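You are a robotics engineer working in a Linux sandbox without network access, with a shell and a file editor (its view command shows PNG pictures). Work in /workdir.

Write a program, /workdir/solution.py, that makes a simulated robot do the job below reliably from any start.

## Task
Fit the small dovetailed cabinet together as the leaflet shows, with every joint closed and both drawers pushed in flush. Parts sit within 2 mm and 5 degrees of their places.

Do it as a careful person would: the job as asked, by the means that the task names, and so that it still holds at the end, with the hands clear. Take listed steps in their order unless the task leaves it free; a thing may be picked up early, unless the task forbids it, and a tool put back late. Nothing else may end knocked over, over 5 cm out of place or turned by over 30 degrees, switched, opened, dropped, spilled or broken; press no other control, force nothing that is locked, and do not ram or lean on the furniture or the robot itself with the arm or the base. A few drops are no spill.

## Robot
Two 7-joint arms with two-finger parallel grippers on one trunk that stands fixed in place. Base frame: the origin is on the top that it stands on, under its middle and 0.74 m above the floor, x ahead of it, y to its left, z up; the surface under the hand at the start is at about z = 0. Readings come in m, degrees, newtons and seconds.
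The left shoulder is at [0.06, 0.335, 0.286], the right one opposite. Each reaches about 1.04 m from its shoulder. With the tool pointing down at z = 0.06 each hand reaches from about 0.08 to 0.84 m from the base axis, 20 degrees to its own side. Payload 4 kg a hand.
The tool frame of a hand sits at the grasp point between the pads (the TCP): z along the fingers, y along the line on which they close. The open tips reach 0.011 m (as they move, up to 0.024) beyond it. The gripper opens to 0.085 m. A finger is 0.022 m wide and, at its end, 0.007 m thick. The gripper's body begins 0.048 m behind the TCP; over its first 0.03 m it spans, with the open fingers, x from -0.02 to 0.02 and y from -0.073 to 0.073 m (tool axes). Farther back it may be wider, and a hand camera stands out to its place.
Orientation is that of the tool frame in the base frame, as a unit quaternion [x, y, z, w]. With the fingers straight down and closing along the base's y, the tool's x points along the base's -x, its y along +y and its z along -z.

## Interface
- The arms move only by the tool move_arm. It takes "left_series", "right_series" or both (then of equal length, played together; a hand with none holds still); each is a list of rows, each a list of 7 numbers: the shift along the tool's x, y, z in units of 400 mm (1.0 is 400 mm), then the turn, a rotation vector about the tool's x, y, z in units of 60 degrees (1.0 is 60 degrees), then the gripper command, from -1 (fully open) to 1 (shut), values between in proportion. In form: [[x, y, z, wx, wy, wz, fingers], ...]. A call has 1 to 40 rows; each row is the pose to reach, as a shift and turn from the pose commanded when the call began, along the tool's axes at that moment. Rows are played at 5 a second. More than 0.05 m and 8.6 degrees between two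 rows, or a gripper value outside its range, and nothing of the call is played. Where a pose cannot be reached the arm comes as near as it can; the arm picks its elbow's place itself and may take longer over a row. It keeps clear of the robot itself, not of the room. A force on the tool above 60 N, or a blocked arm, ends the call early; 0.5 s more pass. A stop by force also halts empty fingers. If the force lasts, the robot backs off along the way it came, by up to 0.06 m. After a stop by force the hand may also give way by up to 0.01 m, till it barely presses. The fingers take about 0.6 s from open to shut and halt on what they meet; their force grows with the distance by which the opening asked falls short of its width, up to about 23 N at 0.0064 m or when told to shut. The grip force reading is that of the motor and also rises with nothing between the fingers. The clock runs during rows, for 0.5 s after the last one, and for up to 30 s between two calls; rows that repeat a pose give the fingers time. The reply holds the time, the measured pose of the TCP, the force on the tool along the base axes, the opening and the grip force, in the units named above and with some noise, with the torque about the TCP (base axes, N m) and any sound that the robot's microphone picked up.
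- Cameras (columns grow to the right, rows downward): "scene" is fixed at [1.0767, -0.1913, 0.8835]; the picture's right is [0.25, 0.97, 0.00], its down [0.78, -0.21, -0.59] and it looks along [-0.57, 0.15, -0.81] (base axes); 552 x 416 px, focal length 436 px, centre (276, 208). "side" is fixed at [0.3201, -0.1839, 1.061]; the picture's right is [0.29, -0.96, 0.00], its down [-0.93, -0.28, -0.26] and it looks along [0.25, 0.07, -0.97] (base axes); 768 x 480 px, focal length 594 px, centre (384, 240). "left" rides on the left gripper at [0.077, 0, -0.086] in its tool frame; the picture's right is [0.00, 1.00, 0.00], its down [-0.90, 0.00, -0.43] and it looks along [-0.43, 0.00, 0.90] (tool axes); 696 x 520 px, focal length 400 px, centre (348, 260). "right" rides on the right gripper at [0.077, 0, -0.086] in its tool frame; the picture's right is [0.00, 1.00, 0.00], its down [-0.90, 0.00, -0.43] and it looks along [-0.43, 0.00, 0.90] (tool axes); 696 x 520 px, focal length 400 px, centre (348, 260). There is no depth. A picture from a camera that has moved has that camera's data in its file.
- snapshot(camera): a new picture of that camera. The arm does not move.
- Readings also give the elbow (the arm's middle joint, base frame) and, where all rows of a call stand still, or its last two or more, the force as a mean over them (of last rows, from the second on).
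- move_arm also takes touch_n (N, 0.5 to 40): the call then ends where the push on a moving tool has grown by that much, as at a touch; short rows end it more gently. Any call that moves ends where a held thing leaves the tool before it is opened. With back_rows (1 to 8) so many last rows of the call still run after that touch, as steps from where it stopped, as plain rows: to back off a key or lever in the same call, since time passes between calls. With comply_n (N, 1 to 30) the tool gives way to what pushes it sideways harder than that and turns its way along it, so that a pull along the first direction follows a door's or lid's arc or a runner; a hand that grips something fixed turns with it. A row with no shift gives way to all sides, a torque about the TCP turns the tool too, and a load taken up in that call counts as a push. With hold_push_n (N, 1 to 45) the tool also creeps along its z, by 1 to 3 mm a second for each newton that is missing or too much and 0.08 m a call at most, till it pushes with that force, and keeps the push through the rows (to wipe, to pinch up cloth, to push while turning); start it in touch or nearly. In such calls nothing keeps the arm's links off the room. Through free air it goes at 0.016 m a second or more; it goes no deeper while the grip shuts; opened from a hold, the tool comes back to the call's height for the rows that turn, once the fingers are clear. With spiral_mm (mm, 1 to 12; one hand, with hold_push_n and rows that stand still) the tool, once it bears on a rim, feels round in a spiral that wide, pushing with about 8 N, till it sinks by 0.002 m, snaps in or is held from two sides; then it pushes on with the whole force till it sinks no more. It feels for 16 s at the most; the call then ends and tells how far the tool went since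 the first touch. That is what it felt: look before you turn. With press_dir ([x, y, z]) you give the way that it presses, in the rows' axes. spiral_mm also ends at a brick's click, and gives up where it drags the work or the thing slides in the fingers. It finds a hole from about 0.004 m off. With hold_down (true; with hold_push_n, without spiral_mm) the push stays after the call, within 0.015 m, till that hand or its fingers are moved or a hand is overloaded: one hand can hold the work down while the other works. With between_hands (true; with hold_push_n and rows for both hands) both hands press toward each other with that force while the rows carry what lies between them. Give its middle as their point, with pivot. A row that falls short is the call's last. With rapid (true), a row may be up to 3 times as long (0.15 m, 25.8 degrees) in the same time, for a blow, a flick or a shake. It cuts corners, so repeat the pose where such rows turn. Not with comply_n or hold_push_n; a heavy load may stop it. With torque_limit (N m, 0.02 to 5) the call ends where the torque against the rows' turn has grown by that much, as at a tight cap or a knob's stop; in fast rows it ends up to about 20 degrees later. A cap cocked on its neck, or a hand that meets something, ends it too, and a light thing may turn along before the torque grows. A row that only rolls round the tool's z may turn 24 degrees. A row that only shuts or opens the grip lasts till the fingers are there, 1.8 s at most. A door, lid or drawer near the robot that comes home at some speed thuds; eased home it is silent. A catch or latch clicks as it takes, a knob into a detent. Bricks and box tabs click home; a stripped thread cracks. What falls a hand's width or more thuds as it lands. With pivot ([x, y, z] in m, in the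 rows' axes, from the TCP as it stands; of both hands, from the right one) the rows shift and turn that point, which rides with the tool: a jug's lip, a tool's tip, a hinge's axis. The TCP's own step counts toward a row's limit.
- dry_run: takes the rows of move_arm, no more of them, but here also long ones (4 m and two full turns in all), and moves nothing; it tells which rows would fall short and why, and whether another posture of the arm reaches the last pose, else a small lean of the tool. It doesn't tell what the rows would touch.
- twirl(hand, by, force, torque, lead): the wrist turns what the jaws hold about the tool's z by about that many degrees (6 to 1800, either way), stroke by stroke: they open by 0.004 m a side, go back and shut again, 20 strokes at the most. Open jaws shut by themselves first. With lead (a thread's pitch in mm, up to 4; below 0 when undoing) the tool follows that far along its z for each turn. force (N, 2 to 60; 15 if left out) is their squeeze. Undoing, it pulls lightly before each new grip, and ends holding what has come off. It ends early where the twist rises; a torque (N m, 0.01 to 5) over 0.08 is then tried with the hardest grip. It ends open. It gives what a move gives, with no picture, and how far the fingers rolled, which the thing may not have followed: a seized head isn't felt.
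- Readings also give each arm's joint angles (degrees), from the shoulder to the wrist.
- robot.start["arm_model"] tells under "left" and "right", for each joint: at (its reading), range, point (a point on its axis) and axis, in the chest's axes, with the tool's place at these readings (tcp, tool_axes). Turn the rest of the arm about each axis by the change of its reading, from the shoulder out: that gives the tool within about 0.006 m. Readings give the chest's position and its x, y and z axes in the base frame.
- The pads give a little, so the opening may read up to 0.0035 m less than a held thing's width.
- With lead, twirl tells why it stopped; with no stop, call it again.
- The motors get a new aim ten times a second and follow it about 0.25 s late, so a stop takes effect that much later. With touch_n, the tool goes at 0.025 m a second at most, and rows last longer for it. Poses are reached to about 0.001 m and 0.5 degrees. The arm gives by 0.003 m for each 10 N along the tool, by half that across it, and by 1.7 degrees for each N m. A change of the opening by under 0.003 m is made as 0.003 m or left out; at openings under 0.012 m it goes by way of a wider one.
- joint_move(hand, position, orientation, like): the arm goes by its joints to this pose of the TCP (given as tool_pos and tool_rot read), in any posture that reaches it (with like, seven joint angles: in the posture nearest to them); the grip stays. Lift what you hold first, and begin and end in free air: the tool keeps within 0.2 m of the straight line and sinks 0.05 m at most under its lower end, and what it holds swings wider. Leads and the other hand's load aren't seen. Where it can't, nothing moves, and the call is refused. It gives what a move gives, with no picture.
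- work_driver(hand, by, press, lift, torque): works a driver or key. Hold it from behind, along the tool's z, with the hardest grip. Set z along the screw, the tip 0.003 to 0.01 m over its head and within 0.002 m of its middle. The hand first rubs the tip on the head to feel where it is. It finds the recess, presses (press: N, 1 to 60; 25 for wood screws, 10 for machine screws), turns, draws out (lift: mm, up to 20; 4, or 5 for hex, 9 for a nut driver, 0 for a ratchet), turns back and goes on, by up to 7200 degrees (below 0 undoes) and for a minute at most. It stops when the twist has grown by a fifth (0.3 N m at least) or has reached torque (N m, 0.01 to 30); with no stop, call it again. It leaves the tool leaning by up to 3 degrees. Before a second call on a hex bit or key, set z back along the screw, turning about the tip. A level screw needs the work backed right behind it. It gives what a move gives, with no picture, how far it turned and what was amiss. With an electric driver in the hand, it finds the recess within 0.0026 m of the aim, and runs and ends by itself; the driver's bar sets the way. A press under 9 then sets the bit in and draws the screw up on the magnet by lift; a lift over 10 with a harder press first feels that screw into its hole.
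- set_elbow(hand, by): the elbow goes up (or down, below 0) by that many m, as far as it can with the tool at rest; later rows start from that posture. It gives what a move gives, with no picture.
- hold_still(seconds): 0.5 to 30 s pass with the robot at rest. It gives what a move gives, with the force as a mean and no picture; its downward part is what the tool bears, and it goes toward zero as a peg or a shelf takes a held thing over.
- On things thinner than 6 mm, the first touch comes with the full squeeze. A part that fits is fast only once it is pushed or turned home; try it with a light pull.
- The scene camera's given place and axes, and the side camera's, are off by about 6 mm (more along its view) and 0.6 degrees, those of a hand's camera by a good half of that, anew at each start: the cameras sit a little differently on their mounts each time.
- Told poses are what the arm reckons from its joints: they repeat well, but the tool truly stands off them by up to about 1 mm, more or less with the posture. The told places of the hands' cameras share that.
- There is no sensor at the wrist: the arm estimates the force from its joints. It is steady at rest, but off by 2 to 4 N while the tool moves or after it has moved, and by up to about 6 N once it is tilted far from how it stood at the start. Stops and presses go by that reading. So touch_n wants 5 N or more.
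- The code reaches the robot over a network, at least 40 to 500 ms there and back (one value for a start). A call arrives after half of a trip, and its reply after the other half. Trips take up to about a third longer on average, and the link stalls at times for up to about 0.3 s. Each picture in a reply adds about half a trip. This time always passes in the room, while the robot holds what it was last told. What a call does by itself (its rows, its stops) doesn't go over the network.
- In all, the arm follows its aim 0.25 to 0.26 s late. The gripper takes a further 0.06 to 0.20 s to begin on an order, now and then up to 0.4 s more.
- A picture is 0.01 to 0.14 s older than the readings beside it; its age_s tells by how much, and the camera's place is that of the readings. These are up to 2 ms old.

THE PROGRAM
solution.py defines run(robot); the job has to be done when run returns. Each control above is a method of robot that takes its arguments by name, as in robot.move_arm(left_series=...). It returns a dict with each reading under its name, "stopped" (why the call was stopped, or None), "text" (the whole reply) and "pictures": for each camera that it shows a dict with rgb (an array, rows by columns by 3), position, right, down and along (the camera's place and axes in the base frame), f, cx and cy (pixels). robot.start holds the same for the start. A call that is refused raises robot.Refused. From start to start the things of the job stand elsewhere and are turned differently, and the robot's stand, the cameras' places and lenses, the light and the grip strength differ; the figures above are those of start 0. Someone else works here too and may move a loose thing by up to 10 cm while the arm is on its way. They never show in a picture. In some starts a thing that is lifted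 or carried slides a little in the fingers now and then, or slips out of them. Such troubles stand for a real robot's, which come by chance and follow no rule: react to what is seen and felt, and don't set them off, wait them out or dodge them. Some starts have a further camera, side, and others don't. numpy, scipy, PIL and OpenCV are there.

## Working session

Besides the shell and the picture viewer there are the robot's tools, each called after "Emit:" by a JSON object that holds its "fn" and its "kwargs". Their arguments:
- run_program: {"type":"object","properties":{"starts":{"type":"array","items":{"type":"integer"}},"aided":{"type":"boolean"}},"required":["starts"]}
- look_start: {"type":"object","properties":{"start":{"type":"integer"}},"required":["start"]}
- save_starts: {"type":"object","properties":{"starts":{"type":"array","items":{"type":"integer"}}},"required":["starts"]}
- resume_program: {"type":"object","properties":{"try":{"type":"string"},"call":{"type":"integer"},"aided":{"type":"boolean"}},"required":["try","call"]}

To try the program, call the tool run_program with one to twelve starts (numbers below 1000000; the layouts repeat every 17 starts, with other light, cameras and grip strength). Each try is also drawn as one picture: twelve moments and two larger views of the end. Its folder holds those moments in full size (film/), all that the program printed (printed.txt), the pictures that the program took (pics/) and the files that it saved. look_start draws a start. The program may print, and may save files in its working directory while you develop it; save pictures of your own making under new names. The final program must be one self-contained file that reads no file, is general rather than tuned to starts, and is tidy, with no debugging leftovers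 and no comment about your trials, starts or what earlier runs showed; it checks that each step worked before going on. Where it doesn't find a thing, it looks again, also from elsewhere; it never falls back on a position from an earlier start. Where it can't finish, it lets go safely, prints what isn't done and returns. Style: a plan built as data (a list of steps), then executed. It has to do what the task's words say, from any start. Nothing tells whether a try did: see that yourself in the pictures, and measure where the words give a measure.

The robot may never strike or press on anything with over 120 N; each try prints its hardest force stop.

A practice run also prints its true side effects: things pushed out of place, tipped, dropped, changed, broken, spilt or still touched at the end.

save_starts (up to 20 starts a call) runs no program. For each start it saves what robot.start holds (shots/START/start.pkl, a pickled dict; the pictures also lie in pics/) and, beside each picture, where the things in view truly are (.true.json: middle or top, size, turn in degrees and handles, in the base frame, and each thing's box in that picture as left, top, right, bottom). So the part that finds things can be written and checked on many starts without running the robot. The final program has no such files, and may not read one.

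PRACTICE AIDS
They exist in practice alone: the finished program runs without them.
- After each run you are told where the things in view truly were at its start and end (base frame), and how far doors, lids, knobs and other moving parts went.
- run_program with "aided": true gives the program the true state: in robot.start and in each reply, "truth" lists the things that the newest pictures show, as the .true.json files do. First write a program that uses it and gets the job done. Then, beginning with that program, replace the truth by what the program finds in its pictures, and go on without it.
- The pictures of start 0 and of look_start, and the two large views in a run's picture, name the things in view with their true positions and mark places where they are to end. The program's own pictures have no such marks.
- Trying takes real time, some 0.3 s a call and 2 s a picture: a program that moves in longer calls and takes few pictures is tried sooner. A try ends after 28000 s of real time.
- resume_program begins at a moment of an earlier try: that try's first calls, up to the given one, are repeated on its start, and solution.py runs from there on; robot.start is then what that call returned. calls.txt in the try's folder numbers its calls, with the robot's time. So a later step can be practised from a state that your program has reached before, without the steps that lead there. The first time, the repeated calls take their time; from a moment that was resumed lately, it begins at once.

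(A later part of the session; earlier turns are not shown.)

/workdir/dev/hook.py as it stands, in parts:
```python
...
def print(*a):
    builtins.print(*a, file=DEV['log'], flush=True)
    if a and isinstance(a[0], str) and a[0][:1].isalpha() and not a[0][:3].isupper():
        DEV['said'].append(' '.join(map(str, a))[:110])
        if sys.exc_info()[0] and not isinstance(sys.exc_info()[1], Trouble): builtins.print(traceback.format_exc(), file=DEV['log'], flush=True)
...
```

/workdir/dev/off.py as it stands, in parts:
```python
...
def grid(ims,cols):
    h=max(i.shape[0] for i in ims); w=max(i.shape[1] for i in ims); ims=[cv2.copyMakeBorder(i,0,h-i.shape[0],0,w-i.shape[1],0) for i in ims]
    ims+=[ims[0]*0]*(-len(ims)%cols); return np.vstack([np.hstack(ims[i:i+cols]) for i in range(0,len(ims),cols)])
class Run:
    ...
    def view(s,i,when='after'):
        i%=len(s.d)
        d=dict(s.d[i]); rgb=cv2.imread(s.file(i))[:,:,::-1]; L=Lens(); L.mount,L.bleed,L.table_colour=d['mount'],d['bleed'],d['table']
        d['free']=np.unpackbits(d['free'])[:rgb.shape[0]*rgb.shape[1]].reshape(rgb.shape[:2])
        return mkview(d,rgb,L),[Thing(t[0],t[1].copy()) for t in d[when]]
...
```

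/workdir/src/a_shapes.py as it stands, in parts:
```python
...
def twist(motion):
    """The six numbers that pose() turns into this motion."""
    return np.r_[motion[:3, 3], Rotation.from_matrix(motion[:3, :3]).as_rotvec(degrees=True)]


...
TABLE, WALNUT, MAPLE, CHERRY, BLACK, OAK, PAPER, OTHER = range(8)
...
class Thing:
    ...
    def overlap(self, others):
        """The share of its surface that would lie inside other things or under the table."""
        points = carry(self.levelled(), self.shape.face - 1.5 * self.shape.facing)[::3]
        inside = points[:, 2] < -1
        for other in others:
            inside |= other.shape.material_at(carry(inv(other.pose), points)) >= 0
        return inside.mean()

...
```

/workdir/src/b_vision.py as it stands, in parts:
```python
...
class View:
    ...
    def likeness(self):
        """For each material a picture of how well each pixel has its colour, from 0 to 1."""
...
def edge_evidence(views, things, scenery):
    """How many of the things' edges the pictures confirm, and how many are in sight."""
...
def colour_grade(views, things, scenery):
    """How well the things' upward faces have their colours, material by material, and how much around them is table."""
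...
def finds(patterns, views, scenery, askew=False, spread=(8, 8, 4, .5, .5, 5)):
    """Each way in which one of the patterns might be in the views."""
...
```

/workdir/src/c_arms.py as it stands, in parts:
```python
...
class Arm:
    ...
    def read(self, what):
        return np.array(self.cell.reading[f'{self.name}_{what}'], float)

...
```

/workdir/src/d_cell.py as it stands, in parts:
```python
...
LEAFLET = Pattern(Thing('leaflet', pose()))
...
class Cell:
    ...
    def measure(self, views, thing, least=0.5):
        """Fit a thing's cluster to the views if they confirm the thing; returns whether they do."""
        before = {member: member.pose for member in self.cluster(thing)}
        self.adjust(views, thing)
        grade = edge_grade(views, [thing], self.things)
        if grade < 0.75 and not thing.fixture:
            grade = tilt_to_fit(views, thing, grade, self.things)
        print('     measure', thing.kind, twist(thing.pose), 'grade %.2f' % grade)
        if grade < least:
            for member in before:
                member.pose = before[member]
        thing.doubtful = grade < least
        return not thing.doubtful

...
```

```bash
cd /workdir; for s in 102 103 112 114 116 118; do echo "== $s"; grep -nE "^(Trouble|=====|Not done)" runs/020_start$s/log.txt | cut -c1-130 | awk '{printf "%s | ", $0} END {print ""}' | sed 's/===== //g' | cut -c1-2200; done
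```

```text
== 102
2:find_jig  | 15:find_leaflet  | 57:Trouble: the leaflet is not to be seen. | 58:recover  | 59:find_leaflet  | 102:Trouble: the leaflet is not to be seen. | 103:recover  | 104:find_leaflet  | 147:Trouble: the leaflet is not to be seen. | 148:recover  | 149:find_leaflet  | 192:Trouble: the leaflet is not to be seen. | 193:recover  | 194:find_leaflet  | 237:Trouble: the leaflet is not to be seen. | 238:recover  | 239:find_leaflet  | 282:Trouble: the leaflet is not to be seen. | 283:recover  | 284:find_leaflet  | 327:Trouble: the leaflet is not to be seen. | 328:recover  | 329:find_leaflet  | 372:Trouble: the leaflet is not to be seen. | 373:recover  | 374:withdraw  | 376:Not done: find the leaflet; find the parts; fit the right side; fit the left side; fit the back panel; fit the divider; look t | 
== 103
2:find_jig  | 9:find_leaflet  | 16:find_parts  | 36:fit ('side',) | 90:fit ('side',) | 126:fit ('back panel',) | 168:fit ('divider',) | 199:inspect  | 211:fit ('top',) | 265:fit ('handle',) | 308:fit ('drawer',) | 367:Trouble: the drawer is not held so that it can go in. | 368:recover  | 393:fit ('drawer',) | 406:Trouble: the fingers did not close on the drawer. | 407:recover  | 427:fit ('drawer',) | 491:push ('drawer',) | 512:fit ('drawer',) | 764:Trouble: the drawer is not held so that it can go in. | 765:recover  | 839:fit ('side',) | 893:Trouble: the side is not to be seen. | 894:recover  | 946:Trouble: the divider is not to be seen. | 947:recover  | 985:Trouble: the divider is not to be seen. | 986:recover  | 1024:Trouble: the divider is not to be seen. | 1025:withdraw  | 1028:Not done: fit the right side; fit the left side; fit the back panel; fit the divider; look the open carcass over; fit the top | 
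== 112
2:find_jig  | 8:find_leaflet  | 15:find_parts  | 32:fit ('side',) | 87:fit ('side',) | 130:fit ('back panel',) | 173:fit ('divider',) | 204:inspect  | 216:fit ('top',) | 239:Trouble: the top is not where it was seen. | 240:recover  | 278:fit ('top',) | 322:fit ('handle',) | 364:fit ('drawer',) | 377:Trouble: the drawer slipped out of the right hand. | 378:recover  | 418:fit ('drawer',) | 472:push ('drawer',) | 492:fit ('drawer',) | 550:push ('drawer',) | 571:inspect  | 586:square  | 612:Trouble: the cabinet is not square in the jig. | 613:recover  | 628:square  | 653:Trouble: the cabinet is not square in the jig. | 654:recover  | 668:square  | 693:Trouble: the cabinet is not square in the jig. | 694:recover  | 708:square  | 709:withdraw  | 
== 114
2:find_jig  | 8:find_leaflet  | 12:find_parts  | 30:fit ('side',) | 76:fit ('side',) | 112:fit ('back panel',) | 225:Trouble: the back panel does not sit right. | 226:recover  | 282:fit ('side',) | 283:Trouble: no hand can set the side straight. | 284:recover  | 322:fit ('side',) | 323:Trouble: no hand can take the side to its place. | 324:recover  | 362:fit ('side',) | 363:Trouble: no hand can take the side to its place. | 364:recover  | 402:fit ('side',) | 403:Trouble: no hand can take the side to its place. | 404:recover  | 442:fit ('side',) | 443:Trouble: no hand can take the side to its place. | 444:recover  | 482:fit ('side',) | 483:Trouble: no hand can take the side to its place. | 484:recover  | 522:fit ('side',) | 523:Trouble: no hand can take the side to its place. | 524:recover  | 562:fit ('side',) | 563:Trouble: no hand can take the side to its place. | 564:recover  | 602:withdraw  | 604:Not done: fit the right side; fit the left side; fit the back panel; fit the divider; look the open carcass over; fit the top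; | 
== 116
2:find_jig  | 9:find_leaflet  | 13:find_parts  | 30:fit ('side',) | 82:fit ('side',) | 117:fit ('back panel',) | 237:fit ('divider',) | 279:inspect  | 291:fit ('top',) | 373:fit ('handle',) | 416:fit ('drawer',) | 438:Trouble: the left hand met something: stopped in row 5 (left hand): the force on the tool changed by as much as was asked; the | 439:recover  | 479:fit ('drawer',) | 534:push ('drawer',) | 554:fit ('drawer',) | 609:push ('drawer',) | 629:inspect  | 630:square  | 653:Trouble: the cabinet is not square in the jig. | 654:recover  | 655:square  | 678:Trouble: the cabinet is not square in the jig. | 679:recover  | 680:square  | 703:Trouble: the cabinet is not square in the jig. | 704:recover  | 718:square  | 741:Trouble: the cabinet is not square in the jig. | 742:recover  | 756:fit ('side',) | 764:Trouble: the fingers have no room at the side. | 765:recover  | 785:fit ('side',) | 891:fit ('back panel',) | 892:fit ('divider',) | 893:inspect  | 905:fit ('top',) | 917:Trouble: the top slipped out of the right hand. | 918:recover  | 946:fit ('top',) | 987:fit ('handle',) | 1030:fit ('drawer',) | 1031:push ('drawer',) | 1032:fit ('drawer',) | 1033:push ('drawer',) | 1034:inspect  | 1035:square  | 1058:withdraw  | 
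== 118
2:find_jig  | 9:find_leaflet  | 13:find_parts  | 72:Trouble: not to be seen: handle. | 73:recover  | 96:find_parts  | 111:fit ('side',) | 166:fit ('side',) | 209:fit ('back panel',) | 215:Trouble: the back panel is not where it was seen. | 216:recover  | 251:fit ('back panel',) | 300:fit ('divider',) | 337:inspect  | 349:fit ('back panel',) | 371:Trouble: the fingers did not close on the back panel. | 372:recover  | 411:fit ('back panel',) | 472:Trouble: the back panel is not held so that it can go in. | 473:recover  | 527:fit ('side',) | 544:Trouble: the side does not sit right. | 545:recover  | 596:fit ('side',) | 698:Trouble: the side is not held so that it can go in. | 699:recover  | 762:fit ('side',) | 877:Trouble: no hand can take the side to its place. | 878:recover  | 935:Trouble: the jig is not where it was seen. | 936:recover  | 987:Trouble: the jig is not where it was seen. | 988:recover  | 1039:fit ('side',) | 1053:Trouble: the side is not where it was seen. | 1054:recover  | 1112:Trouble: the jig is not where it was seen. | 1113:recover  | 1164:fit ('side',) | 1341:Trouble: no hand can take the side to its place. | 1342:recover  | 1398:fit ('side',) | 1423:Trouble: no hand can take the side to its place. | 1424:recover  | 1472:fit ('side',) | 1473:Trouble: no hand can take the side to its place. | 1474:recover  | 1523:fit ('side',) | 1524:Trouble: no hand can take the side to its place. | 1525:recover  | 1574:withdraw  | 1576:Not done: fit the right side; fit the left side; fit the back panel; fit the divider; look the open carcass over; fit the top | 
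```

```bash
cd /workdir && head -40 runs/020_start102/log.txt | cut -c1-200; cat dev/v4.py dev/v1.py
```

```text
CWD /workdir/runs/020_start102
===== find_jig 
  #1 l joint  [317.3 -40.9 437.3] q [ 13.   4. -46.  85.   5.  68. 162.] dq 2 w 85.2 t 2   
  #2 l joint  [561.5 328.9 753.9] q [ -2.  -5.  -2.  60.  -1.  60. 154.] dq 2 w 85.2 t 5   
  #3 r joint  [226.4  30.7 445.9] q [ 54.  12.  -1.  69. -13. 100.  93.] dq 1 w 85.2 t 9   
  #4 r move_  [226.5  30.7 445.7] F [ 1.5 -1.  -0.3] w 85.2 t 10   
  #5 r look 0 
  #6 r joint  [ 279.9 -217.9  445.6] q [-17. -12. -19.  92. -18.  98.  86.] dq 3 w 85.2 t 16   
  #7 r move_  [ 280.2 -217.7  445.6] F [ 0.1  0.9 -0.2] w 85.2 t 17   
  #8 r look 1 
  #9 r joint  [309.2 -44.8 459.1] q [ 34.   9. -10.  70.  -8. 100. 106.] dq 0 w 85.2 t 21   
  #10 r joint  [121.7 188.6 411.3] q [ 83.  30.  -3.  48.   4. 101. 125.] dq 3 w 85.2 t 24   
  #11 r move_  [122.2 188.4 411.7] F [0.7 0.1 0. ] w 85.2 t 26   
  #12 r look 2 
===== find_leaflet 
  #13 r joint  [278.2 191.7 481.4] q [ 74.  28.  -1.  40.  13.  98. 139.] dq 1 w 85.2 t 29   
  #14 r move_  [277.4 191.4 481.4] F [-0.4  0.7 -1.7] w 85.2 t 30   
  #15 r look 3 
  #16 r joint  [310.  135.5 345.8] q [ 68.  19.   0.  79.  12.  68. 138.] dq 0 w 85.2 t 35   
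  #17 r move_  [310.  135.6 345.4] F [-2.   0.5 -0.6] w 85.2 t 36   
  #18 r look 4 
  #19 r joint  [122.1 188.4 411.7] q [ 82.  30.  -4.  48.   4. 101. 125.] dq 4 w 85.2 t 43   
  #20 r move_  [121.7 188.8 411.9] F [ 1.3  0.6 -0.2] w 85.2 t 44   
  #21 r look 5 
  #22 r joint  [570.6 135.7 345.4] q [ 33.  46. -36.  38.  33.  84. 155.] dq 1 w 85.2 t 51   CPU 4
  #23 r move_  [570.2 135.9 345.7] F [-0.2 -0.1 -0.9] w 85.2 t 52   
  #24 r look 6 
  #25 r joint  [ 561.9 -328.3  754.3] q [ -1.  -5.  -0.  60.  -0.  60. 156.] dq 1 w 85.2 t 62   CPU 6
  #26 r joint  [226.7  31.5 445.5] q [ 55.  12.  -0.  69. -13. 100.  93.] dq 0 w 85.2 t 66   
  #27 r move_  [226.2  30.7 445.3] F [ 0.  -1.3 -0.7] w 85.2 t 68   
  #28 r look 7 
  #29 r joint  [531.4  -0.1 344.7] q [ 42.  26.   0.  69.  13.  72. 136.] dq 0 w 85.2 t 78   CPU 6
  #30 r move_  [531.1   0.4 345.5] F [-0.4  1.8 -0.6] w 85.2 t 79   
  #31 r look 8 
  #32 r joint  [450.1  21.5 342.9] q [44. 20. -1. 76.  6. 71. 74.] dq 2 w 85.2 t 92   CPU 8
  #33 r joint  [367.7  33.2 342. ] q [47. 15. -1. 83. -2. 71. 13.] dq 1 w 85.2 t 95   
  #34 r joint  [285.4  35.4 342.9] q [ 51.   9.  -1.  91. -10.  71. -48.] dq 1 w 85.2 t 99   
  #35 r joint  [204.5  29.9 345.5] q [  55.    4.    1.   98.  -18.   71. -110.] dq 1 w 85.2 t 103   
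  #36 r move_  [204.3  30.  345.6] F [0.5 1.9 1.1] w 85.2 t 104   
  #37 r look 9 
# raw + overlay crops: RUN idx,idx scale box
exec(open('/workdir/dev/off.py').read())
R=Run(sys.argv[1]); idx=[int(a) for a in sys.argv[2].split(',')]; sc=float(sys.argv[3])
box=[int(a) for a in sys.argv[4].split(',')] if len(sys.argv)>4 else (0,0,696,520)
ims=[]
for i in idx:
    v,th=R.view(i)
    for t in ([],th):
        im=draw(v,t,sc); im=im[int(box[1]*sc):int(box[3]*sc),int(box[0]*sc):int(box[2]*sc)].copy(); cv2.putText(im,str(i),(5,20),0,.7,(0,255,255),2); ims.append(im)
cv2.imwrite('/workdir/pics/v.png',grid(ims,int(sys.argv[5]) if len(sys.argv)>5 else 2))
exec(open('/workdir/dev/off.py').read())
R=Run(sys.argv[1]); idx=[int(a) for a in sys.argv[2].split(',')]; sc=float(sys.argv[3]) if len(sys.argv)>3 else 1; cols=int(sys.argv[4]) if len(sys.argv)>4 else 2
box=[int(a) for a in sys.argv[5].split(',')] if len(sys.argv)>5 else (0,0,696,520)
ims=[]
for i in idx:
    v,th=R.view(i); im=draw(v,th,sc); im=im[int(box[1]*sc):int(box[3]*sc),int(box[0]*sc):int(box[2]*sc)].copy(); cv2.putText(im,str(i),(5,20),0,.7,(0,255,255),2); ims.append(im)
cv2.imwrite('/workdir/pics/v.png',grid(ims,cols))
```

```bash
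cd /workdir && python3 dev/v1.py 020_start102 0,1,2,3,4,5 0.7 3
```

```text
(no output)
```

View /workdir/pics/v.png

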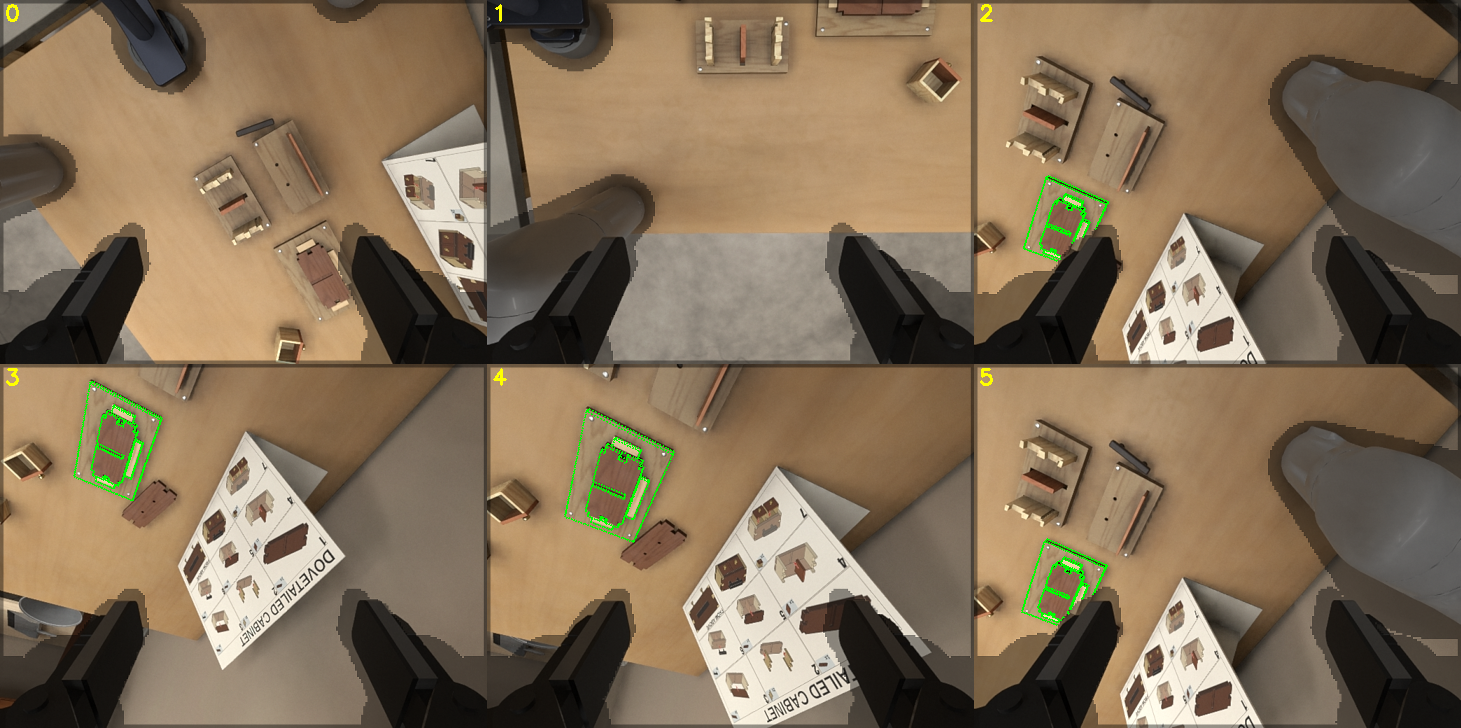

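```bash
cd /workdir && cat > dev/l1.py <<'E'
exec(open('/workdir/dev/off.py').read())
R=Run(sys.argv[1]); idx=[int(a) for a in sys.argv[2].split(',')]
views=[R.view(i)[0] for i in idx]
print('table',views[0].lens.table_colour)
cv2.imwrite('/workdir/pics/v.png',grid([np.dstack([255*v.likeness[PAPER]]*3).astype(np.uint8)[::2,::2] for v in views],4))
for f in finds([LEAFLET],views,[],spread=(20,20,4,.5,.5,8)):
    print(twist(f.things[0].pose),'grade %.2f'%f.grade,np.round(edge_evidence(views,f.things,[]),1),np.round(colour_grade(views,f.things,[]),2),f.things[0].overlap([]))
v=views[-1]; im=np.log(cv2.GaussianBlur(v.rgb,(0,0),.7)+.015); c=np.dstack([im[...,0]-im[...,1],im[...,2]-im[...,1],im[...,1]])-v.lens.table_colour
m=v.rgb[...,2]>.75; print('paper',np.percentile(c[m],[10,50,90],axis=0))
E
python3 dev/l1.py 020_start102 0,1,2,3
```

```text
table [ 0.21 -0.3  -0.58]
[582.41 361.58   7.53  -0.18  -0.21   2.93] grade 0.56 [ 7.8 13.9] [0.94 0.63] 0.0
[579.18 360.61  11.76  -0.15  -0.09   3.3 ] grade 0.55 [ 7.7 13.9] [0.94 0.61] 0.0
[591.74 362.55   3.93  -0.5    0.16   3.46] grade 0.52 [ 7.3 13.9] [0.95 0.66] 0.0
[580.27 360.71  10.2   -0.33   0.04   3.11] grade 0.58 [ 8.  13.9] [0.94 0.62] 0.0
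[ 537.4   319.05   -0.58   -0.12   -0.05 -143.96] grade 0.12 [ 2.1 17.9] [0.81 0.61] 0.0
[ 547.69  319.87   -0.15    0.11   -0.31 -144.06] grade 0.18 [ 2.9 16.2] [0.83 0.65] 0.0
[ 528.53  384.95   -0.4    -0.08   -0.09 -119.  ] grade 0.16 [ 2.2 13.9] [0.74 0.49] 0.0
[ 534.43  386.2     0.36   -0.08    0.02 -119.65] grade 0.17 [ 2.4 13.9] [0.76 0.53] 0.0
[829.42 437.96   1.18  -0.     0.19  28.82] grade 0.18 [ 3.  11.7] [0.81 0.28] 0.0
[823.79 433.57   0.79   0.04   0.19  29.37] grade 0.18 [ 2.9 11.7] [0.82 0.28] 0.0
paper [[-0.18  0.23  0.41]
 [-0.17  0.23  0.46]
 [-0.17  0.23  0.53]]
```

```bash
cd /workdir && sed -n 28,282p runs/020_start114/log.txt | grep -vE "joint|hunt" | cut -c1-175 | sed -e 's/stopped in row/row/' | head -190
```

```text
LENS right [ 4.31  0.45  4.47  0.03 -0.06  0.57] -0.16 jig [579.33  -4.67   0.     0.     0.    -0.55] bottom [-0.06 -0.01 14.    0.    0.   -0.02]
FOUND [('jig', [579.0, -5.0, 0.0], -1), ('leaflet', [629.0, 317.0, -1.0], 0), ('wide rack', [348.0, -86.0, 0.0], 0), ('long rack', [350.0, 66.0, -1.0], 0), ('top', [647.0, -14
===== fit ('side',)
  #21 r move_  [583.6 -10.8 106.1] F [1.1 1.6 0.7] w 85.3 t 45   CPU 5
  #23 r move_  [384.8 -56.  139.6] F [-0.1 -0.3  1.6] w 85.3 t 49   
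  #24 r look 5 
     measure side [403.44 -84.89  35.48   0.05   0.08  -0.54] grade 0.94
ORIENT side {0: np.float32(2.7066116), 1: np.float32(0.12722872), 2: np.float32(0.14100067), 3: np.float32(0.12650028)}
  #25 r move_  [384.8 -56.  139.7] F [-0.1 -0.3  1.5] w 85.3 t 50   
  #27 r move_  [280.7 -53.  139. ] F [2.3 0.  0.7] w 85.3 t 53   
  #28 r look 6 
     measure side [293.3  -84.89  35.64   0.84 179.96   0.07] grade 0.94
ORIENT side {0: np.float32(2.2847776), 1: np.float32(0.2973201), 2: np.float32(0.24530227), 3: np.float32(0.25710687)}
PICK side right cost 36 w 60 open 80 lean 0 grip [-0. -0. 26.] at [404. -86.  36.] 
  #29 r move_  [280.7 -53.  139. ] F [2.3 0.  0.7] w 80.3 t 55   
  #31 r look 7 
     measure side [403.99 -84.84  35.97   0.05  -0.03  -0.54] grade 0.90
  #32 r move_ {'touch_n': 9} [404.2 -85.   96.9] F [ 1.1 -0.3  0.1] w 80.0 t 62   
  #33 r move_ {'touch_n': 9} [404.1 -84.7  62.3] F [-0.2 -0.5  0.7] w 80.0 t 64   
  #34 r look 8 
     measure side [404.   -84.82  36.37  -0.03   0.06  -0.54] grade 0.84
  #35 r move_  [404.3 -84.5  62.6] F [-0.1 -0.8  0.5] w 60.1 t 67   
  #36 r move_  [403.8 -84.6 126.9] F [-0.7 -1.4 -0.6] w 60.1 t 69   
  #38 r look 9 
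     observe rel [65.38 -1.18 53.4  -0.07 -0.27  0.03] grip [-0.19  0.21 26.16] jig [579.2   -3.99  -0.41   0.02   0.09  -0.52] grade 0.84 0.86
  #39 r move_ {'touch_n': 9} [644.5  -4.3  92.1] F [-0.7  1.8  0. ] w 60.1 t 74   
  #40 r move_ {'touch_n': 9} [644.8  -4.1  77.5] F [-1.6  0.4  0.1] w 60.1 t 76   
  #41 r look 10 
     observe rel [65.45  0.4  37.48 -0.1  -0.17  0.08] grip [-0.19  0.2  26.17] jig [579.07  -4.2   -0.16   0.01   0.08  -0.51] grade 0.84 0.80
  #42 r move_  [644.5  -5.   77.7] F [-1.1 -0.5 -1.6] w 60.1 t 77   
  #43 r move_ {'touch_n': 9} [644.5  -4.4  70.6] F [1.  0.4 0.4] w 60.1 t 79   
  #44 r look 11 
     observe rel [65.33 -0.22 30.53 -0.12 -0.05  0.05] grip [-0.19  0.2  26.15] jig [579.13  -4.    -0.18   0.02  -0.    -0.54] grade 0.84 0.80
     lag -0.3
  #45 r move_ {'touch_n': 9} [644.7  -4.7  65.3] F [-0.9 -0.9  1.9] w 60.1 t 81   
  #46 r look 12 
     observe rel [65.38 -0.05 25.2  -0.1  -0.06 -0.  ] grip [-0.2   0.22 26.16] jig [579.24  -4.04  -0.03   0.01   0.03  -0.54] grade 0.81 0.79
     lag 0.4
  #47 r move_  [644.8  -4.6  65.2] F [-2.1 -1.6  5.6] w 60.1 t 83   
  #48 r move_  [644.8  -4.6  65.3] F [-0.6 -0.8  1.2] w 60.1 t 84   
  #49 r move_  [644.6  -4.6  65. ] F [-0.7 -0.8  0.6] w 72.5 t 86   
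  #50 r move_  [644.6  -4.3 129.9] F [-1.2  0.5 -0.1] w 72.5 t 88   
  #51 r look 13 
SEATED side [ 0.07  0.12  0.24 -0.    0.05  0.09] 0.87
===== fit ('side',)
PICK side right cost 40 w 60 open 80 lean 0 grip [ 0. -0. 26.] at [294. -84.  36.] 
  #52 r move_  [644.4  -4.4 129.5] F [-1.2  0.4 -0.1] w 80.3 t 90   
  #54 r look 14 
     measure side [ 294.03  -85.19   36.14   -1.03 -179.98    0.01] grade 0.86
  #55 r move_ {'touch_n': 9} [293.5 -85.3  97.4] F [-0.3 -1.5  1.2] w 80.3 t 97   
  #56 r move_ {'touch_n': 9} [293.8 -85.2  62.1] F [ 0.2 -0.8  0.2] w 80.0 t 99   
  #57 r look 15 
     measure side [294.24 -84.95  36.32   1.06 179.9   -0.09] grade 0.80
  #58 r move_  [294.  -85.1  62.3] F [ 0.5 -0.4  0.5] w 60.1 t 102   
  #59 r move_  [294.2 -84.7 127.3] F [ 0.7 -1.2 -0.6] w 60.1 t 104   
  #62 r look 16 
     observe rel [-64.37   1.35  46.8    0.05  -0.95  -0.18] grip [ 0.53  0.26 31.47] jig [579.17  -5.39  -0.05  -0.04   0.1   -0.56] grade 0.83 0.82
  #63 r move_ {'touch_n': 9} [513.6  -4.3  98.4] F [-0.4 -0.7 -0.1] w 60.1 t 110   
  #64 r move_ {'touch_n': 9} [513.6  -4.6  82.9] F [0.7 0.2 1.4] w 60.1 t 112   
  #65 r look 17 
     observe rel [-65.54  -0.15  37.59  -0.21  -0.26  -0.15] grip [ 0.52  0.27 31.46] jig [579.16  -5.63  -0.17  -0.03   0.06  -0.53] grade 0.86 0.79
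  #66 r move_  [513.7  -4.5  83.3] F [0.7 0.1 1.5] w 60.1 t 113   
  #67 r move_ {'touch_n': 9} [513.8  -4.5  76.4] F [ 1.1 -2.1 -1.4] w 60.1 t 115   
  #68 r look 18 
     observe rel [-65.31  -0.09  30.79  -0.19  -0.38  -0.17] grip [ 0.55  0.28 31.47] jig [579.38  -5.29  -0.12  -0.03   0.07  -0.54] grade 0.87 0.74
     lag 0.0
  #69 r move_ {'touch_n': 9} [513.9  -4.1  71.1] F [ 0.1 -0.4  2.1] w 60.1 t 117   
  #70 r look 19 
     observe rel [-65.44   0.12  25.04  -0.01   0.12   0.03] grip [ 0.55  0.26 31.48] jig [579.21  -5.67   0.39  -0.04   0.07  -0.55] grade 0.86 0.81
     lag 0.2
  #71 r move_  [514.   -4.1  71. ] F [-1.  -1.1  6.6] w 60.1 t 119   
  #72 r move_  [514.   -4.1  71.1] F [ 0.3 -0.3  1.3] w 60.1 t 120   
  #73 r move_  [514.   -4.1  71. ] F [ 0.2 -0.3  0.8] w 72.5 t 121   
  #74 r move_  [515.2  -4.1 135.8] F [-1.2  1.3  1.5] w 72.5 t 124   
  #75 r look 20 
SEATED side [-0.21  0.25  0.59 -0.04  0.12 -0.11] 0.86
===== fit ('back panel',)
PICK back panel right cost 22 w 4 open 24 lean 0 grip [ 0.  0. 22.] at [350.  66.  27.] 
  #76 r move_  [515.1  -4.1 135.5] F [-1.2  1.2  1.6] w 23.9 t 126   
  #78 r look 21 
     measure back panel [348.94  67.    27.87  -0.02   0.03  -0.57] grade 0.69
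  #79 r move_ {'touch_n': 9} [348.7  67.1  84.6] F [-1.4 -0.3  0.9] w 23.9 t 130   
  #80 r move_ {'touch_n': 9} [348.8  67.   49.6] F [-0.2  0.2  0.3] w 23.9 t 133   
  #81 r look 22 
     measure back panel [348.97  66.85  28.2   -0.03   0.01  -0.59] grade 0.79
  #82 r move_  [348.9  67.2  49.8] F [-0.1  0.5  0.5] w 4.0 t 134   
  #83 r move_  [349.2  66.9 114.4] F [ 0.  -0.5 -0.1] w 4.0 t 137   
  #86 r look 23 
     observe rel [ 0.74 20.84 82.17  0.15  0.36  0.07] grip [ 0.74  0.01 22.02] jig [578.92  -4.91   0.09  -0.03  -0.01  -0.54] grade 0.64 0.86
  #87 r move_ {'touch_n': 9} [578.5  17.1 119.5] F [0.7 1.6 1.2] w 4.0 t 142   
  #88 r move_ {'touch_n': 9} [578.5  17.5 104.6] F [ 0.4 -0.6  1.1] w 4.0 t 144   
  #89 r look 24 
     observe rel [-0.21 22.02 67.94 -0.12 -0.26  0.18] grip [ 0.76  0.   22.03] jig [579.27  -4.59   0.16   0.08   0.04  -0.49] grade 0.68 0.86
  #90 r move_  [578.5  17.3 104.5] F [ 0.5 -0.4  1.1] w 4.0 t 145   
  #91 r move_ {'touch_n': 9} [578.9  17.4  97.5] F [0.4 1.1 0.9] w 4.0 t 148   
  #92 r look 25 
     observe rel [-0.13 22.33 61.18 -0.28  0.22  0.51] grip [ 0.64  0.01 21.96] jig [579.    -4.71  -0.17   0.01  -0.11  -0.56] grade 0.64 0.85
     lag 0.1
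  #93 r move_ {'touch_n': 9} [578.7  16.9  92. ] F [ 1.  -0.3  0.7] w 4.0 t 150   
  #94 r look 26 
     observe rel [-1.81 22.4  41.55 -0.33 10.87  0.31] grip [-0.59 -0.27 35.9 ] jig [579.03  -4.96   0.09   0.2   -0.11  -0.5 ] grade 0.70 0.86
     lag -2.0
  #95 r move_ {'touch_n': 9} [573.1  16.7  76.5] F [ 1.  -0.5  4.5] w 4.0 t 157   
  #96 r look 27 
     observe rel [-1.26 22.38 26.84  0.33 -0.18  1.13] grip [-0.69 -0.28 35.82] jig [578.55  -4.92   0.14  -0.22   0.18  -0.62] grade 0.62 0.78
     lag 2.2
  #97 r move_  [578.4  16.7  92.3] F [0.8 0.4 0.6] w 4.0 t 160   
  #98 r move_  [578.9  17.5  97.4] F [ 0.  -0.6  1.4] w 4.0 t 161   
  #99 r move_  [578.6  17.2 104.3] F [ 0.1 -0.6 -0.4] w 4.0 t 162   
  #100 r look 28 
     observe rel [-1.69 22.4  53.82 -0.24 10.49  0.57] grip [-0.68 -0.29 35.82] jig [579.11  -4.62   0.26   0.12  -0.02  -0.45] grade 0.67 0.85
  #101 r move_  [573.5  17.3 117.6] F [-1.2  1.1  1.8] w 4.0 t 165   
  #102 r move_ {'touch_n': 9} [573.4  16.7 110.9] F [ 0.7 -0.4  1.7] w 4.0 t 167   
  #103 r look 29 
     observe rel [-0.32 22.13 61.41 -0.25  0.11  0.15] grip [-0.74 -0.26 35.78] jig [578.6   -4.84   0.17   0.14  -0.03  -0.57] grade 0.62 0.88
     lag 0.2
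  #104 r move_ {'touch_n': 9} [573.2  17.  105.4] F [ 0.3 -1.4  1. ] w 4.0 t 170   
  #105 r look 30 
     observe rel [-0.53 21.94 55.99 -0.3   0.14  0.12] grip [-0.75 -0.26 35.78] jig [578.61  -4.54   0.05   0.19  -0.06  -0.53] grade 0.61 0.88
     lag 0.3
  #106 r move_ {'touch_n': 9} [575.1  17.7  83. ] F [0.4 0.3 2.2] w 4.0 t 177 STOP row 27 (right hand): the force on the tool changed by as much as was asked; the c
  #107 r look 31 
     observe rel [ 0.47 22.73 33.48  0.29 -0.95  0.69] grip [-1.27 -0.41 35.53] jig [578.78  -5.02   0.6   -0.08   0.57  -0.62] grade 0.56 0.58
     lag 9.7
  #108 r move_  [574.7  17.8 105.1] F [-0.3  0.2  1.5] w 4.0 t 179   
  #109 r move_  [574.5  18.3 111. ] F [ 0.1 -0.6  0.5] w 4.0 t 180   
  #110 r move_  [574.6  17.9 117.6] F [-0.1  0.8  0. ] w 4.0 t 181   
  #111 r look 32 
     observe rel [ 0.04 23.12 68.62  0.31  0.15  0.71] grip [-1.62 -0.31 35.38] jig [578.65  -4.77  -0.03   0.     0.04  -0.58] grade 0.49 0.86
  #112 r move_  [574.5  17.9 116.4] F [-0.2 -0.2  1.1] w 4.0 t 183   
  #113 r move_ {'touch_n': 9} [574.9  18.3 110.3] F [0.2 0.9 2. ] w 4.0 t 185   
  #114 r look 33 
     observe rel [ 2.58 23.22 61.3  -0.33 -2.38  0.18] grip [-0.25 -0.4  35.98] jig [578.76  -4.67  -0.27   0.1   -0.03  -0.56] grade 0.54 0.87
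     lag 2.6
  #115 r move_  [574.7  18.  116.3] F [0.4 1.4 2.6] w 4.0 t 187   
  #116 r look 34 
     observe rel [-5.44 23.21 55.03 -0.04 -1.74  0.04] grip [-10.56  -0.69  46.42] jig [578.71  -4.74  -0.18   0.     0.04  -0.6 ] grade 0.58 0.81
  #117 r move_  [582.8  17.3 128.8] F [-0.1 -0.1  0.1] w 4.0 t 189   
  #118 r move_ {'touch_n': 9} [583.   17.4 122.9] F [0.4 0.  1.2] w 4.0 t 191   
  #119 r look 35 
     observe rel [ 2.51 23.31 61.18  0.36 -1.58  0.33] grip [-10.26  -0.98  46.53] jig [578.67  -4.64  -0.41  -0.02  -0.    -0.61] grade 0.52 0.82
     lag 1.6
  #120 r move_ {'touch_n': 9} [583.3  17.5 117. ] F [-0.2  0.5  1.8] w 4.0 t 194   
  #121 r look 36 
     observe rel [ 1.71 23.66 55.59  0.21  0.21  0.33] grip [-10.68  -1.17  46.37] jig [578.81  -4.78  -0.24   0.03  -0.01  -0.6 ] grade 0.53 0.81
     lag -0.0
  #122 r move_ {'touch_n': 9} [583.3  17.7  86.3] F [-1.1  0.4  1.1] w 4.0 t 201   
  #123 r look 37 
     observe rel [ 0.7  23.1  13.4  -0.07  7.97 -0.42] grip [-14.97  -0.43  56.79] jig [578.68  -4.76  -0.15   0.2   -0.01  -0.71] grade 0.63 0.76
     lag -2.5
  #124 r move_  [576.6  17.7  94.2] F [ 1.2 -0.2  1.4] w 4.0 t 208   
  #125 r move_  [576.9  17.7  97.1] F [ 0.4 -0.8  0.6] w 4.0 t 209   
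  #126 r move_  [576.8  17.7  97. ] F [ 0.3 -0.8  0.8] w 16.1 t 211   
  #127 r move_  [552.6  17.6 157.8] F [ 1.8 -0.8  1.4] w 16.1 t 213   
  #128 r look 38 
SEATED back panel [ 3.1   1.38 -0.23  0.12 -0.64  0.25] 0.53
Trouble: the back panel does not sit right.
===== recover 
  #129 r move_  [552.8  17.6 157.4] F [ 1.9 -0.9  1.4] w 84.9 t 215   
  #131 r move_  [600.8  13.4 169.7] F [-1.8 -1.8  0.2] w 84.9 t 219   
  #132 r look 39 
  #135 r move_  [583.5  36.7 169.8] F [-0.1 -0.9  0.7] w 85.3 t 227   
  #136 r look 40 
  #138 l move_  [562.  328.4 755. ] F [-0.3 -1.  -0.5] w 85.3 t 237   
  #140 l move_  [511.6  -4.8 230.2] F [0.6 0.8 0.1] w 85.3 t 241   
  #141 l look 41 
  #144 l move_  [580.3 -10.1 104.6] F [-0.2  0.5  0.9] w 85.3 t 250   
  #145 l look 42 
  #148 l move_  [583.8  -2.  104.7] F [-0.5  1.4 -1.5] w 85.3 t 258   
  #149 l look 43 
LENS left [-1.13 -0.48 -4.62  0.21  0.68 -0.71] -0.0 jig [580.22  -5.3   -0.    -0.     0.     0.52] bottom [ 0.21 -0.22 14.03  0.   -0.   -1.32]
  #151 l move_  [583.  237.3 273.4] F [-0.5  0.7 -0.8] w 85.3 t 263   
  #152 l look 44 
  #153 l move_  [583.  237.3 273.5] F [-0.5  0.8 -0.8] w 85.3 t 265   
  #155 l move_  [622.5 -28.4 151.5] F [-0.7  0.6  0.7] w 85.3 t 268   
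  #156 l look 45 
  #159 l move_  [618.8 -57.2 151.5] F [0.3 0.3 0.6] w 85.3 t 276   
  #160 l look 46 
REFOUND back panel [590.2   16.4   58.05 -30.38  -0.35 175.82] True
     measure top [ 649.23 -143.23    4.2    -0.06   -0.02   14.91] grade 0.85
     measure handle [581.96 -98.88  13.68  -0.01   0.01  -5.1 ] grade 0.88
     measure drawer [ 600.65  134.75   18.15    0.09    0.22 -156.09] grade 0.80
  #161 l move_  [618.8 -57.2 151.5] F [0.3 0.4 0.7] w 85.3 t 283   CPU 6
  #164 l move_  [ 652.7 -134.   229.5] F [-0.5  1.6  0.6] w 85.3 t 293   
  #165 l look 47 
     measure drawer [ 825.38 -176.77   19.76   -0.02    0.    163.75] grade 0.85
  #166 l move_  [ 652.8 -133.8  229.3] F [-0.5  1.6  0.8] w 85.3 t 295   
  #168 l move_  [521.4 -50.5 153.9] F [0.1 1.  1.6] w 85.3 t 300   
  #169 l look 48 
     measure jig [579.59  -5.97  -0.04  -0.13   0.05   0.57] grade 0.82
```

```bash
cd /workdir && python3 dev/v4.py 020_start114 25,26,27,28 0.62 0,0,696,520 4
```

```text
(no output)
```

View /workdir/pics/v.png

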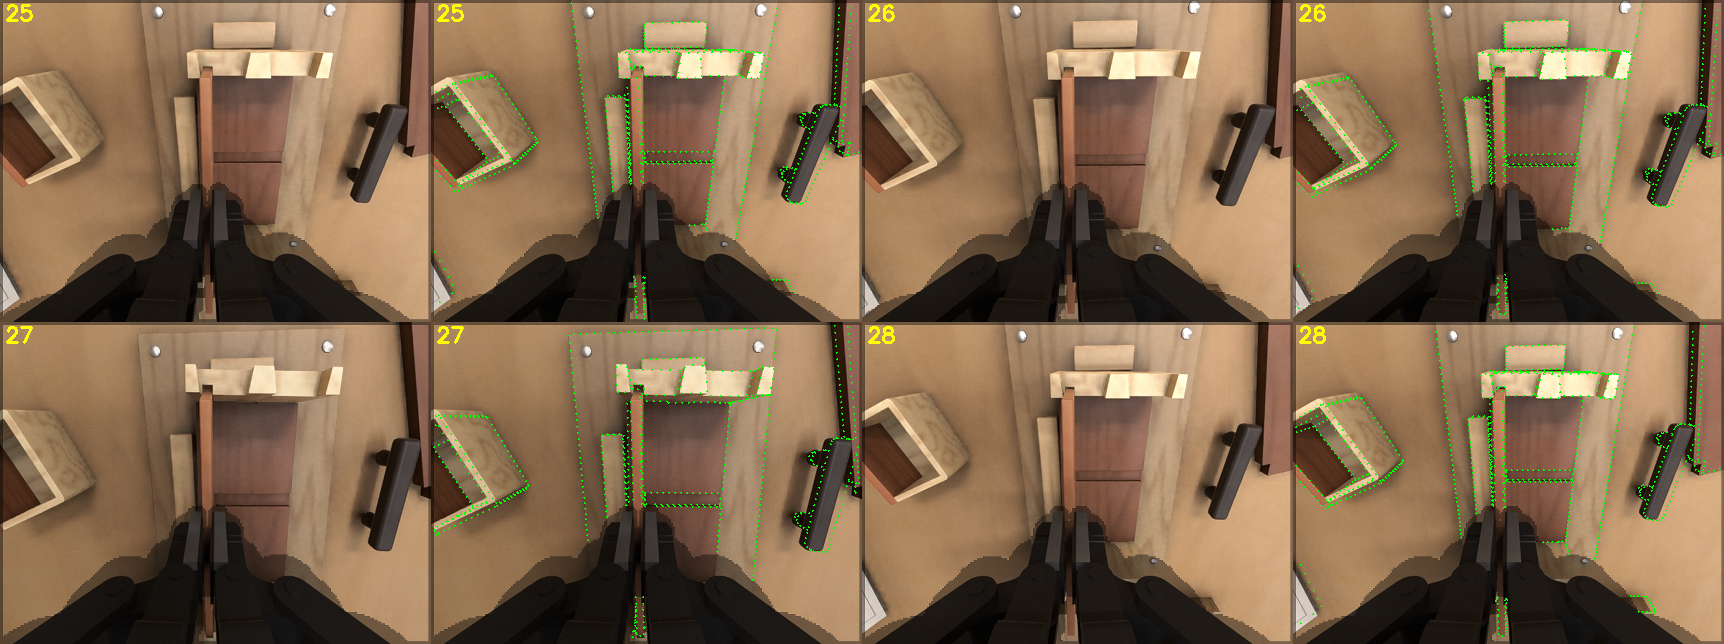

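```bash
cd /workdir && cat dev/g1.py dev/g2.py; sed -n 117,237p runs/020_start116/log.txt | grep -E "observe|lag|STOP|SEATED" | cut -c1-150 | sed -e 's/jig \[.*\] grade/g/'
```

```text
import re,sys,glob
for r in sorted(sum((glob.glob('/workdir/runs/'+a) for a in sys.argv[2:]),[])):
    kind=None; seq=[]
    def fl():
        if seq and (sys.argv[1]=='all' or kind in sys.argv[1].split(',')): print(r[-7:],kind,' '.join(seq[:14]),len(seq))
        seq.clear()
    for l in open(r+'/log.txt'):
        if l.startswith('PICK'):
            fl(); kind=l.split()[1]; g=[float(x) for x in re.search(r'grip \[(.*?)\]',l).group(1).split()]; seq.append('(%s %s)'%(re.search(r'lean \d+',l).group(0),re.search(r' w \d+',l).group(0)))
        if 'observe rel' in l:
            g=[float(x) for x in re.search(r'grip \[(.*?)\]',l).group(1).split()]; seq.append('%.1f,%.1f/%s'%(g[0],g[2],re.search(r'grade 0?(\S+)',l).group(1)))
        if l.startswith('Trouble'): seq.append('T')
    fl()
exec(open('/workdir/dev/off.py').read())
import re,types
def episodes(run):
    L=open(run+'/log.txt').read().split('\n'); ep=None; out=[]; last=None
    for l in L:
        if l.startswith('PICK'): ep=dict(kind=l.split()[1],w=float(re.search(r' w (\d+)',l).group(1)),lean=re.search(r'lean (\d+)',l).group(1),views=[],old=[]); out.append(ep)
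        if ' look ' in l and l.startswith('  #'): last=int(l.split()[3])
        if 'observe rel' in l: ep['views'].append(last); g=[float(x) for x in re.search(r'grip \[(.*?)\]',l).group(1).split()]; ep['old'].append((g[0],g[2]))
    return [e for e in out if e['views']]
def replay(R,e,n=5):
    arm=types.SimpleNamespace(span=e['w'],cell=types.SimpleNamespace()); res=[]
    for k,i in enumerate(e['views'][:n]):
        v,th=R.view(i); h=[j for j,t in enumerate(R.d[i]['before']) if t[2]][0]
        if k==0: arm.anchor=a0=inv(v.hand)@R.d[i]['before'][h][1]
        arm.held=th[h]; arm.cell.things=th
        try: Arm.follow(arm,v)
        except Trouble: pass
        res.append('%.1f,%.1f,%.0f/%s'%(arm.grip[0,3],arm.grip[2,3],twist(arm.grip@inv(a0))[4],('%.2f'%edge_grade([v],[th[h]],th))[1:]))
    return 'start %.1f,%.1f: '%(a0[0,3],a0[2,3])+' '.join(res)
if __name__=='__main__':
  for r in sorted(sum((glob.glob('/workdir/runs/'+a) for a in sys.argv[2:]),[])):
    R=Run(r)
    for e in episodes(r):
        if sys.argv[1]=='all' or e['kind'] in sys.argv[1].split(','): print(r[-2:],e['kind'],e['lean'],replay(R,e),'| old',' '.join('%.1f,%.1f'%o for o in e['old'][:5][::2]),len(e['views']),flush=True)
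     observe rel [ 0.16 22.18 82.02  0.04  0.36  0.18] grip [ 0.05 -0.12 21.31] g 0.74 0.86
     observe rel [ 0.25 21.08 67.65 -0.03 -0.16  0.14] grip [ 0.04 -0.03 21.3 ] g 0.83 0.87
     observe rel [ 0.93 21.62 61.06 -0.36 -0.14  0.1 ] grip [ 0.06 -0.1  21.32] g 0.84 0.86
     lag -0.1
     observe rel [ 0.4  21.34 56.52 -0.26 -0.63 -0.02] grip [-0.12 -0.1  21.22] g 0.86 0.85
     lag 1.4
  #96 r move_ {'touch_n': 9} [263.9 -31.4  65.4] F [ 0.8 -1.   2.3] w 4.0 t 159 STOP stopped in row 26 (right hand): the force on the tool changed by 
     observe rel [ 1.47 21.53 33.09 -0.02 -6.17 -0.19] grip [-0.49 -0.18 17.9 ] g 0.78 0.80
     lag 15.2
     observe rel [ 2.03 21.69 72.23 -0.13 -7.04 -0.04] grip [-1.32 -0.19 17.32] g 0.70 0.88
     observe rel [ 0.92 21.56 58.8   0.07  4.13  0.39] grip [-1.13 -0.09 22.83] g 0.74 0.69
     lag 2.1
     observe rel [ 0.14 21.17 62.57 -0.23  3.14  0.06] grip [-1.16 -0.09 22.82] g 0.76 0.87
     observe rel [ 0.55 21.9  62.98  0.09  0.22  0.05] grip [-1.19 -0.08 22.81] g 0.74 0.84
     lag 1.9
     observe rel [ 1.24 21.6  68.32 -0.07  0.16  0.16] grip [-1.18 -0.1  22.81] g 0.74 0.86
     observe rel [-0.46 21.37 62.91  0.01  0.34  0.12] grip [-1.2  -0.09 22.79] g 0.76 0.85
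     lag 1.9
     observe rel [-0.1  21.   68.04 -0.1   0.1   0.11] grip [-1.19 -0.09 22.8 ] g 0.74 0.86
     observe rel [ 0.21 22.11 62.73 -0.01  0.31  0.13] grip [-1.23 -0.09 22.78] g 0.77 0.83
     lag 1.7
     observe rel [ 1.75 22.3  58.59  0.25  1.66  0.19] grip [-1.47 -0.09 22.59] g 0.61 0.75
     lag 4.6
     observe rel [-1.4  22.   64.42 -0.14  7.18  0.11] grip [ 0.58 -0.09 26.32] g 0.85 0.87
     observe rel [-0.45 21.57 61.5  -0.27  0.67  0.1 ] grip [ 0.95 -0.09 26.47] g 0.76 0.89
     lag 0.9
     observe rel [ 0.26 21.64 56.16  0.17 -0.8   0.11] grip [ 0.53 -0.11 26.3 ] g 0.78 0.86
     lag 1.2
     observe rel [ 0.22 21.53 25.46  0.11  0.04 -0.07] grip [ 0.41 -0.06 26.23] g 0.80 0.83
     lag 0.7
SEATED back panel [-0.23  0.21  1.09  0.32 -0.1   0.02] 0.78
```

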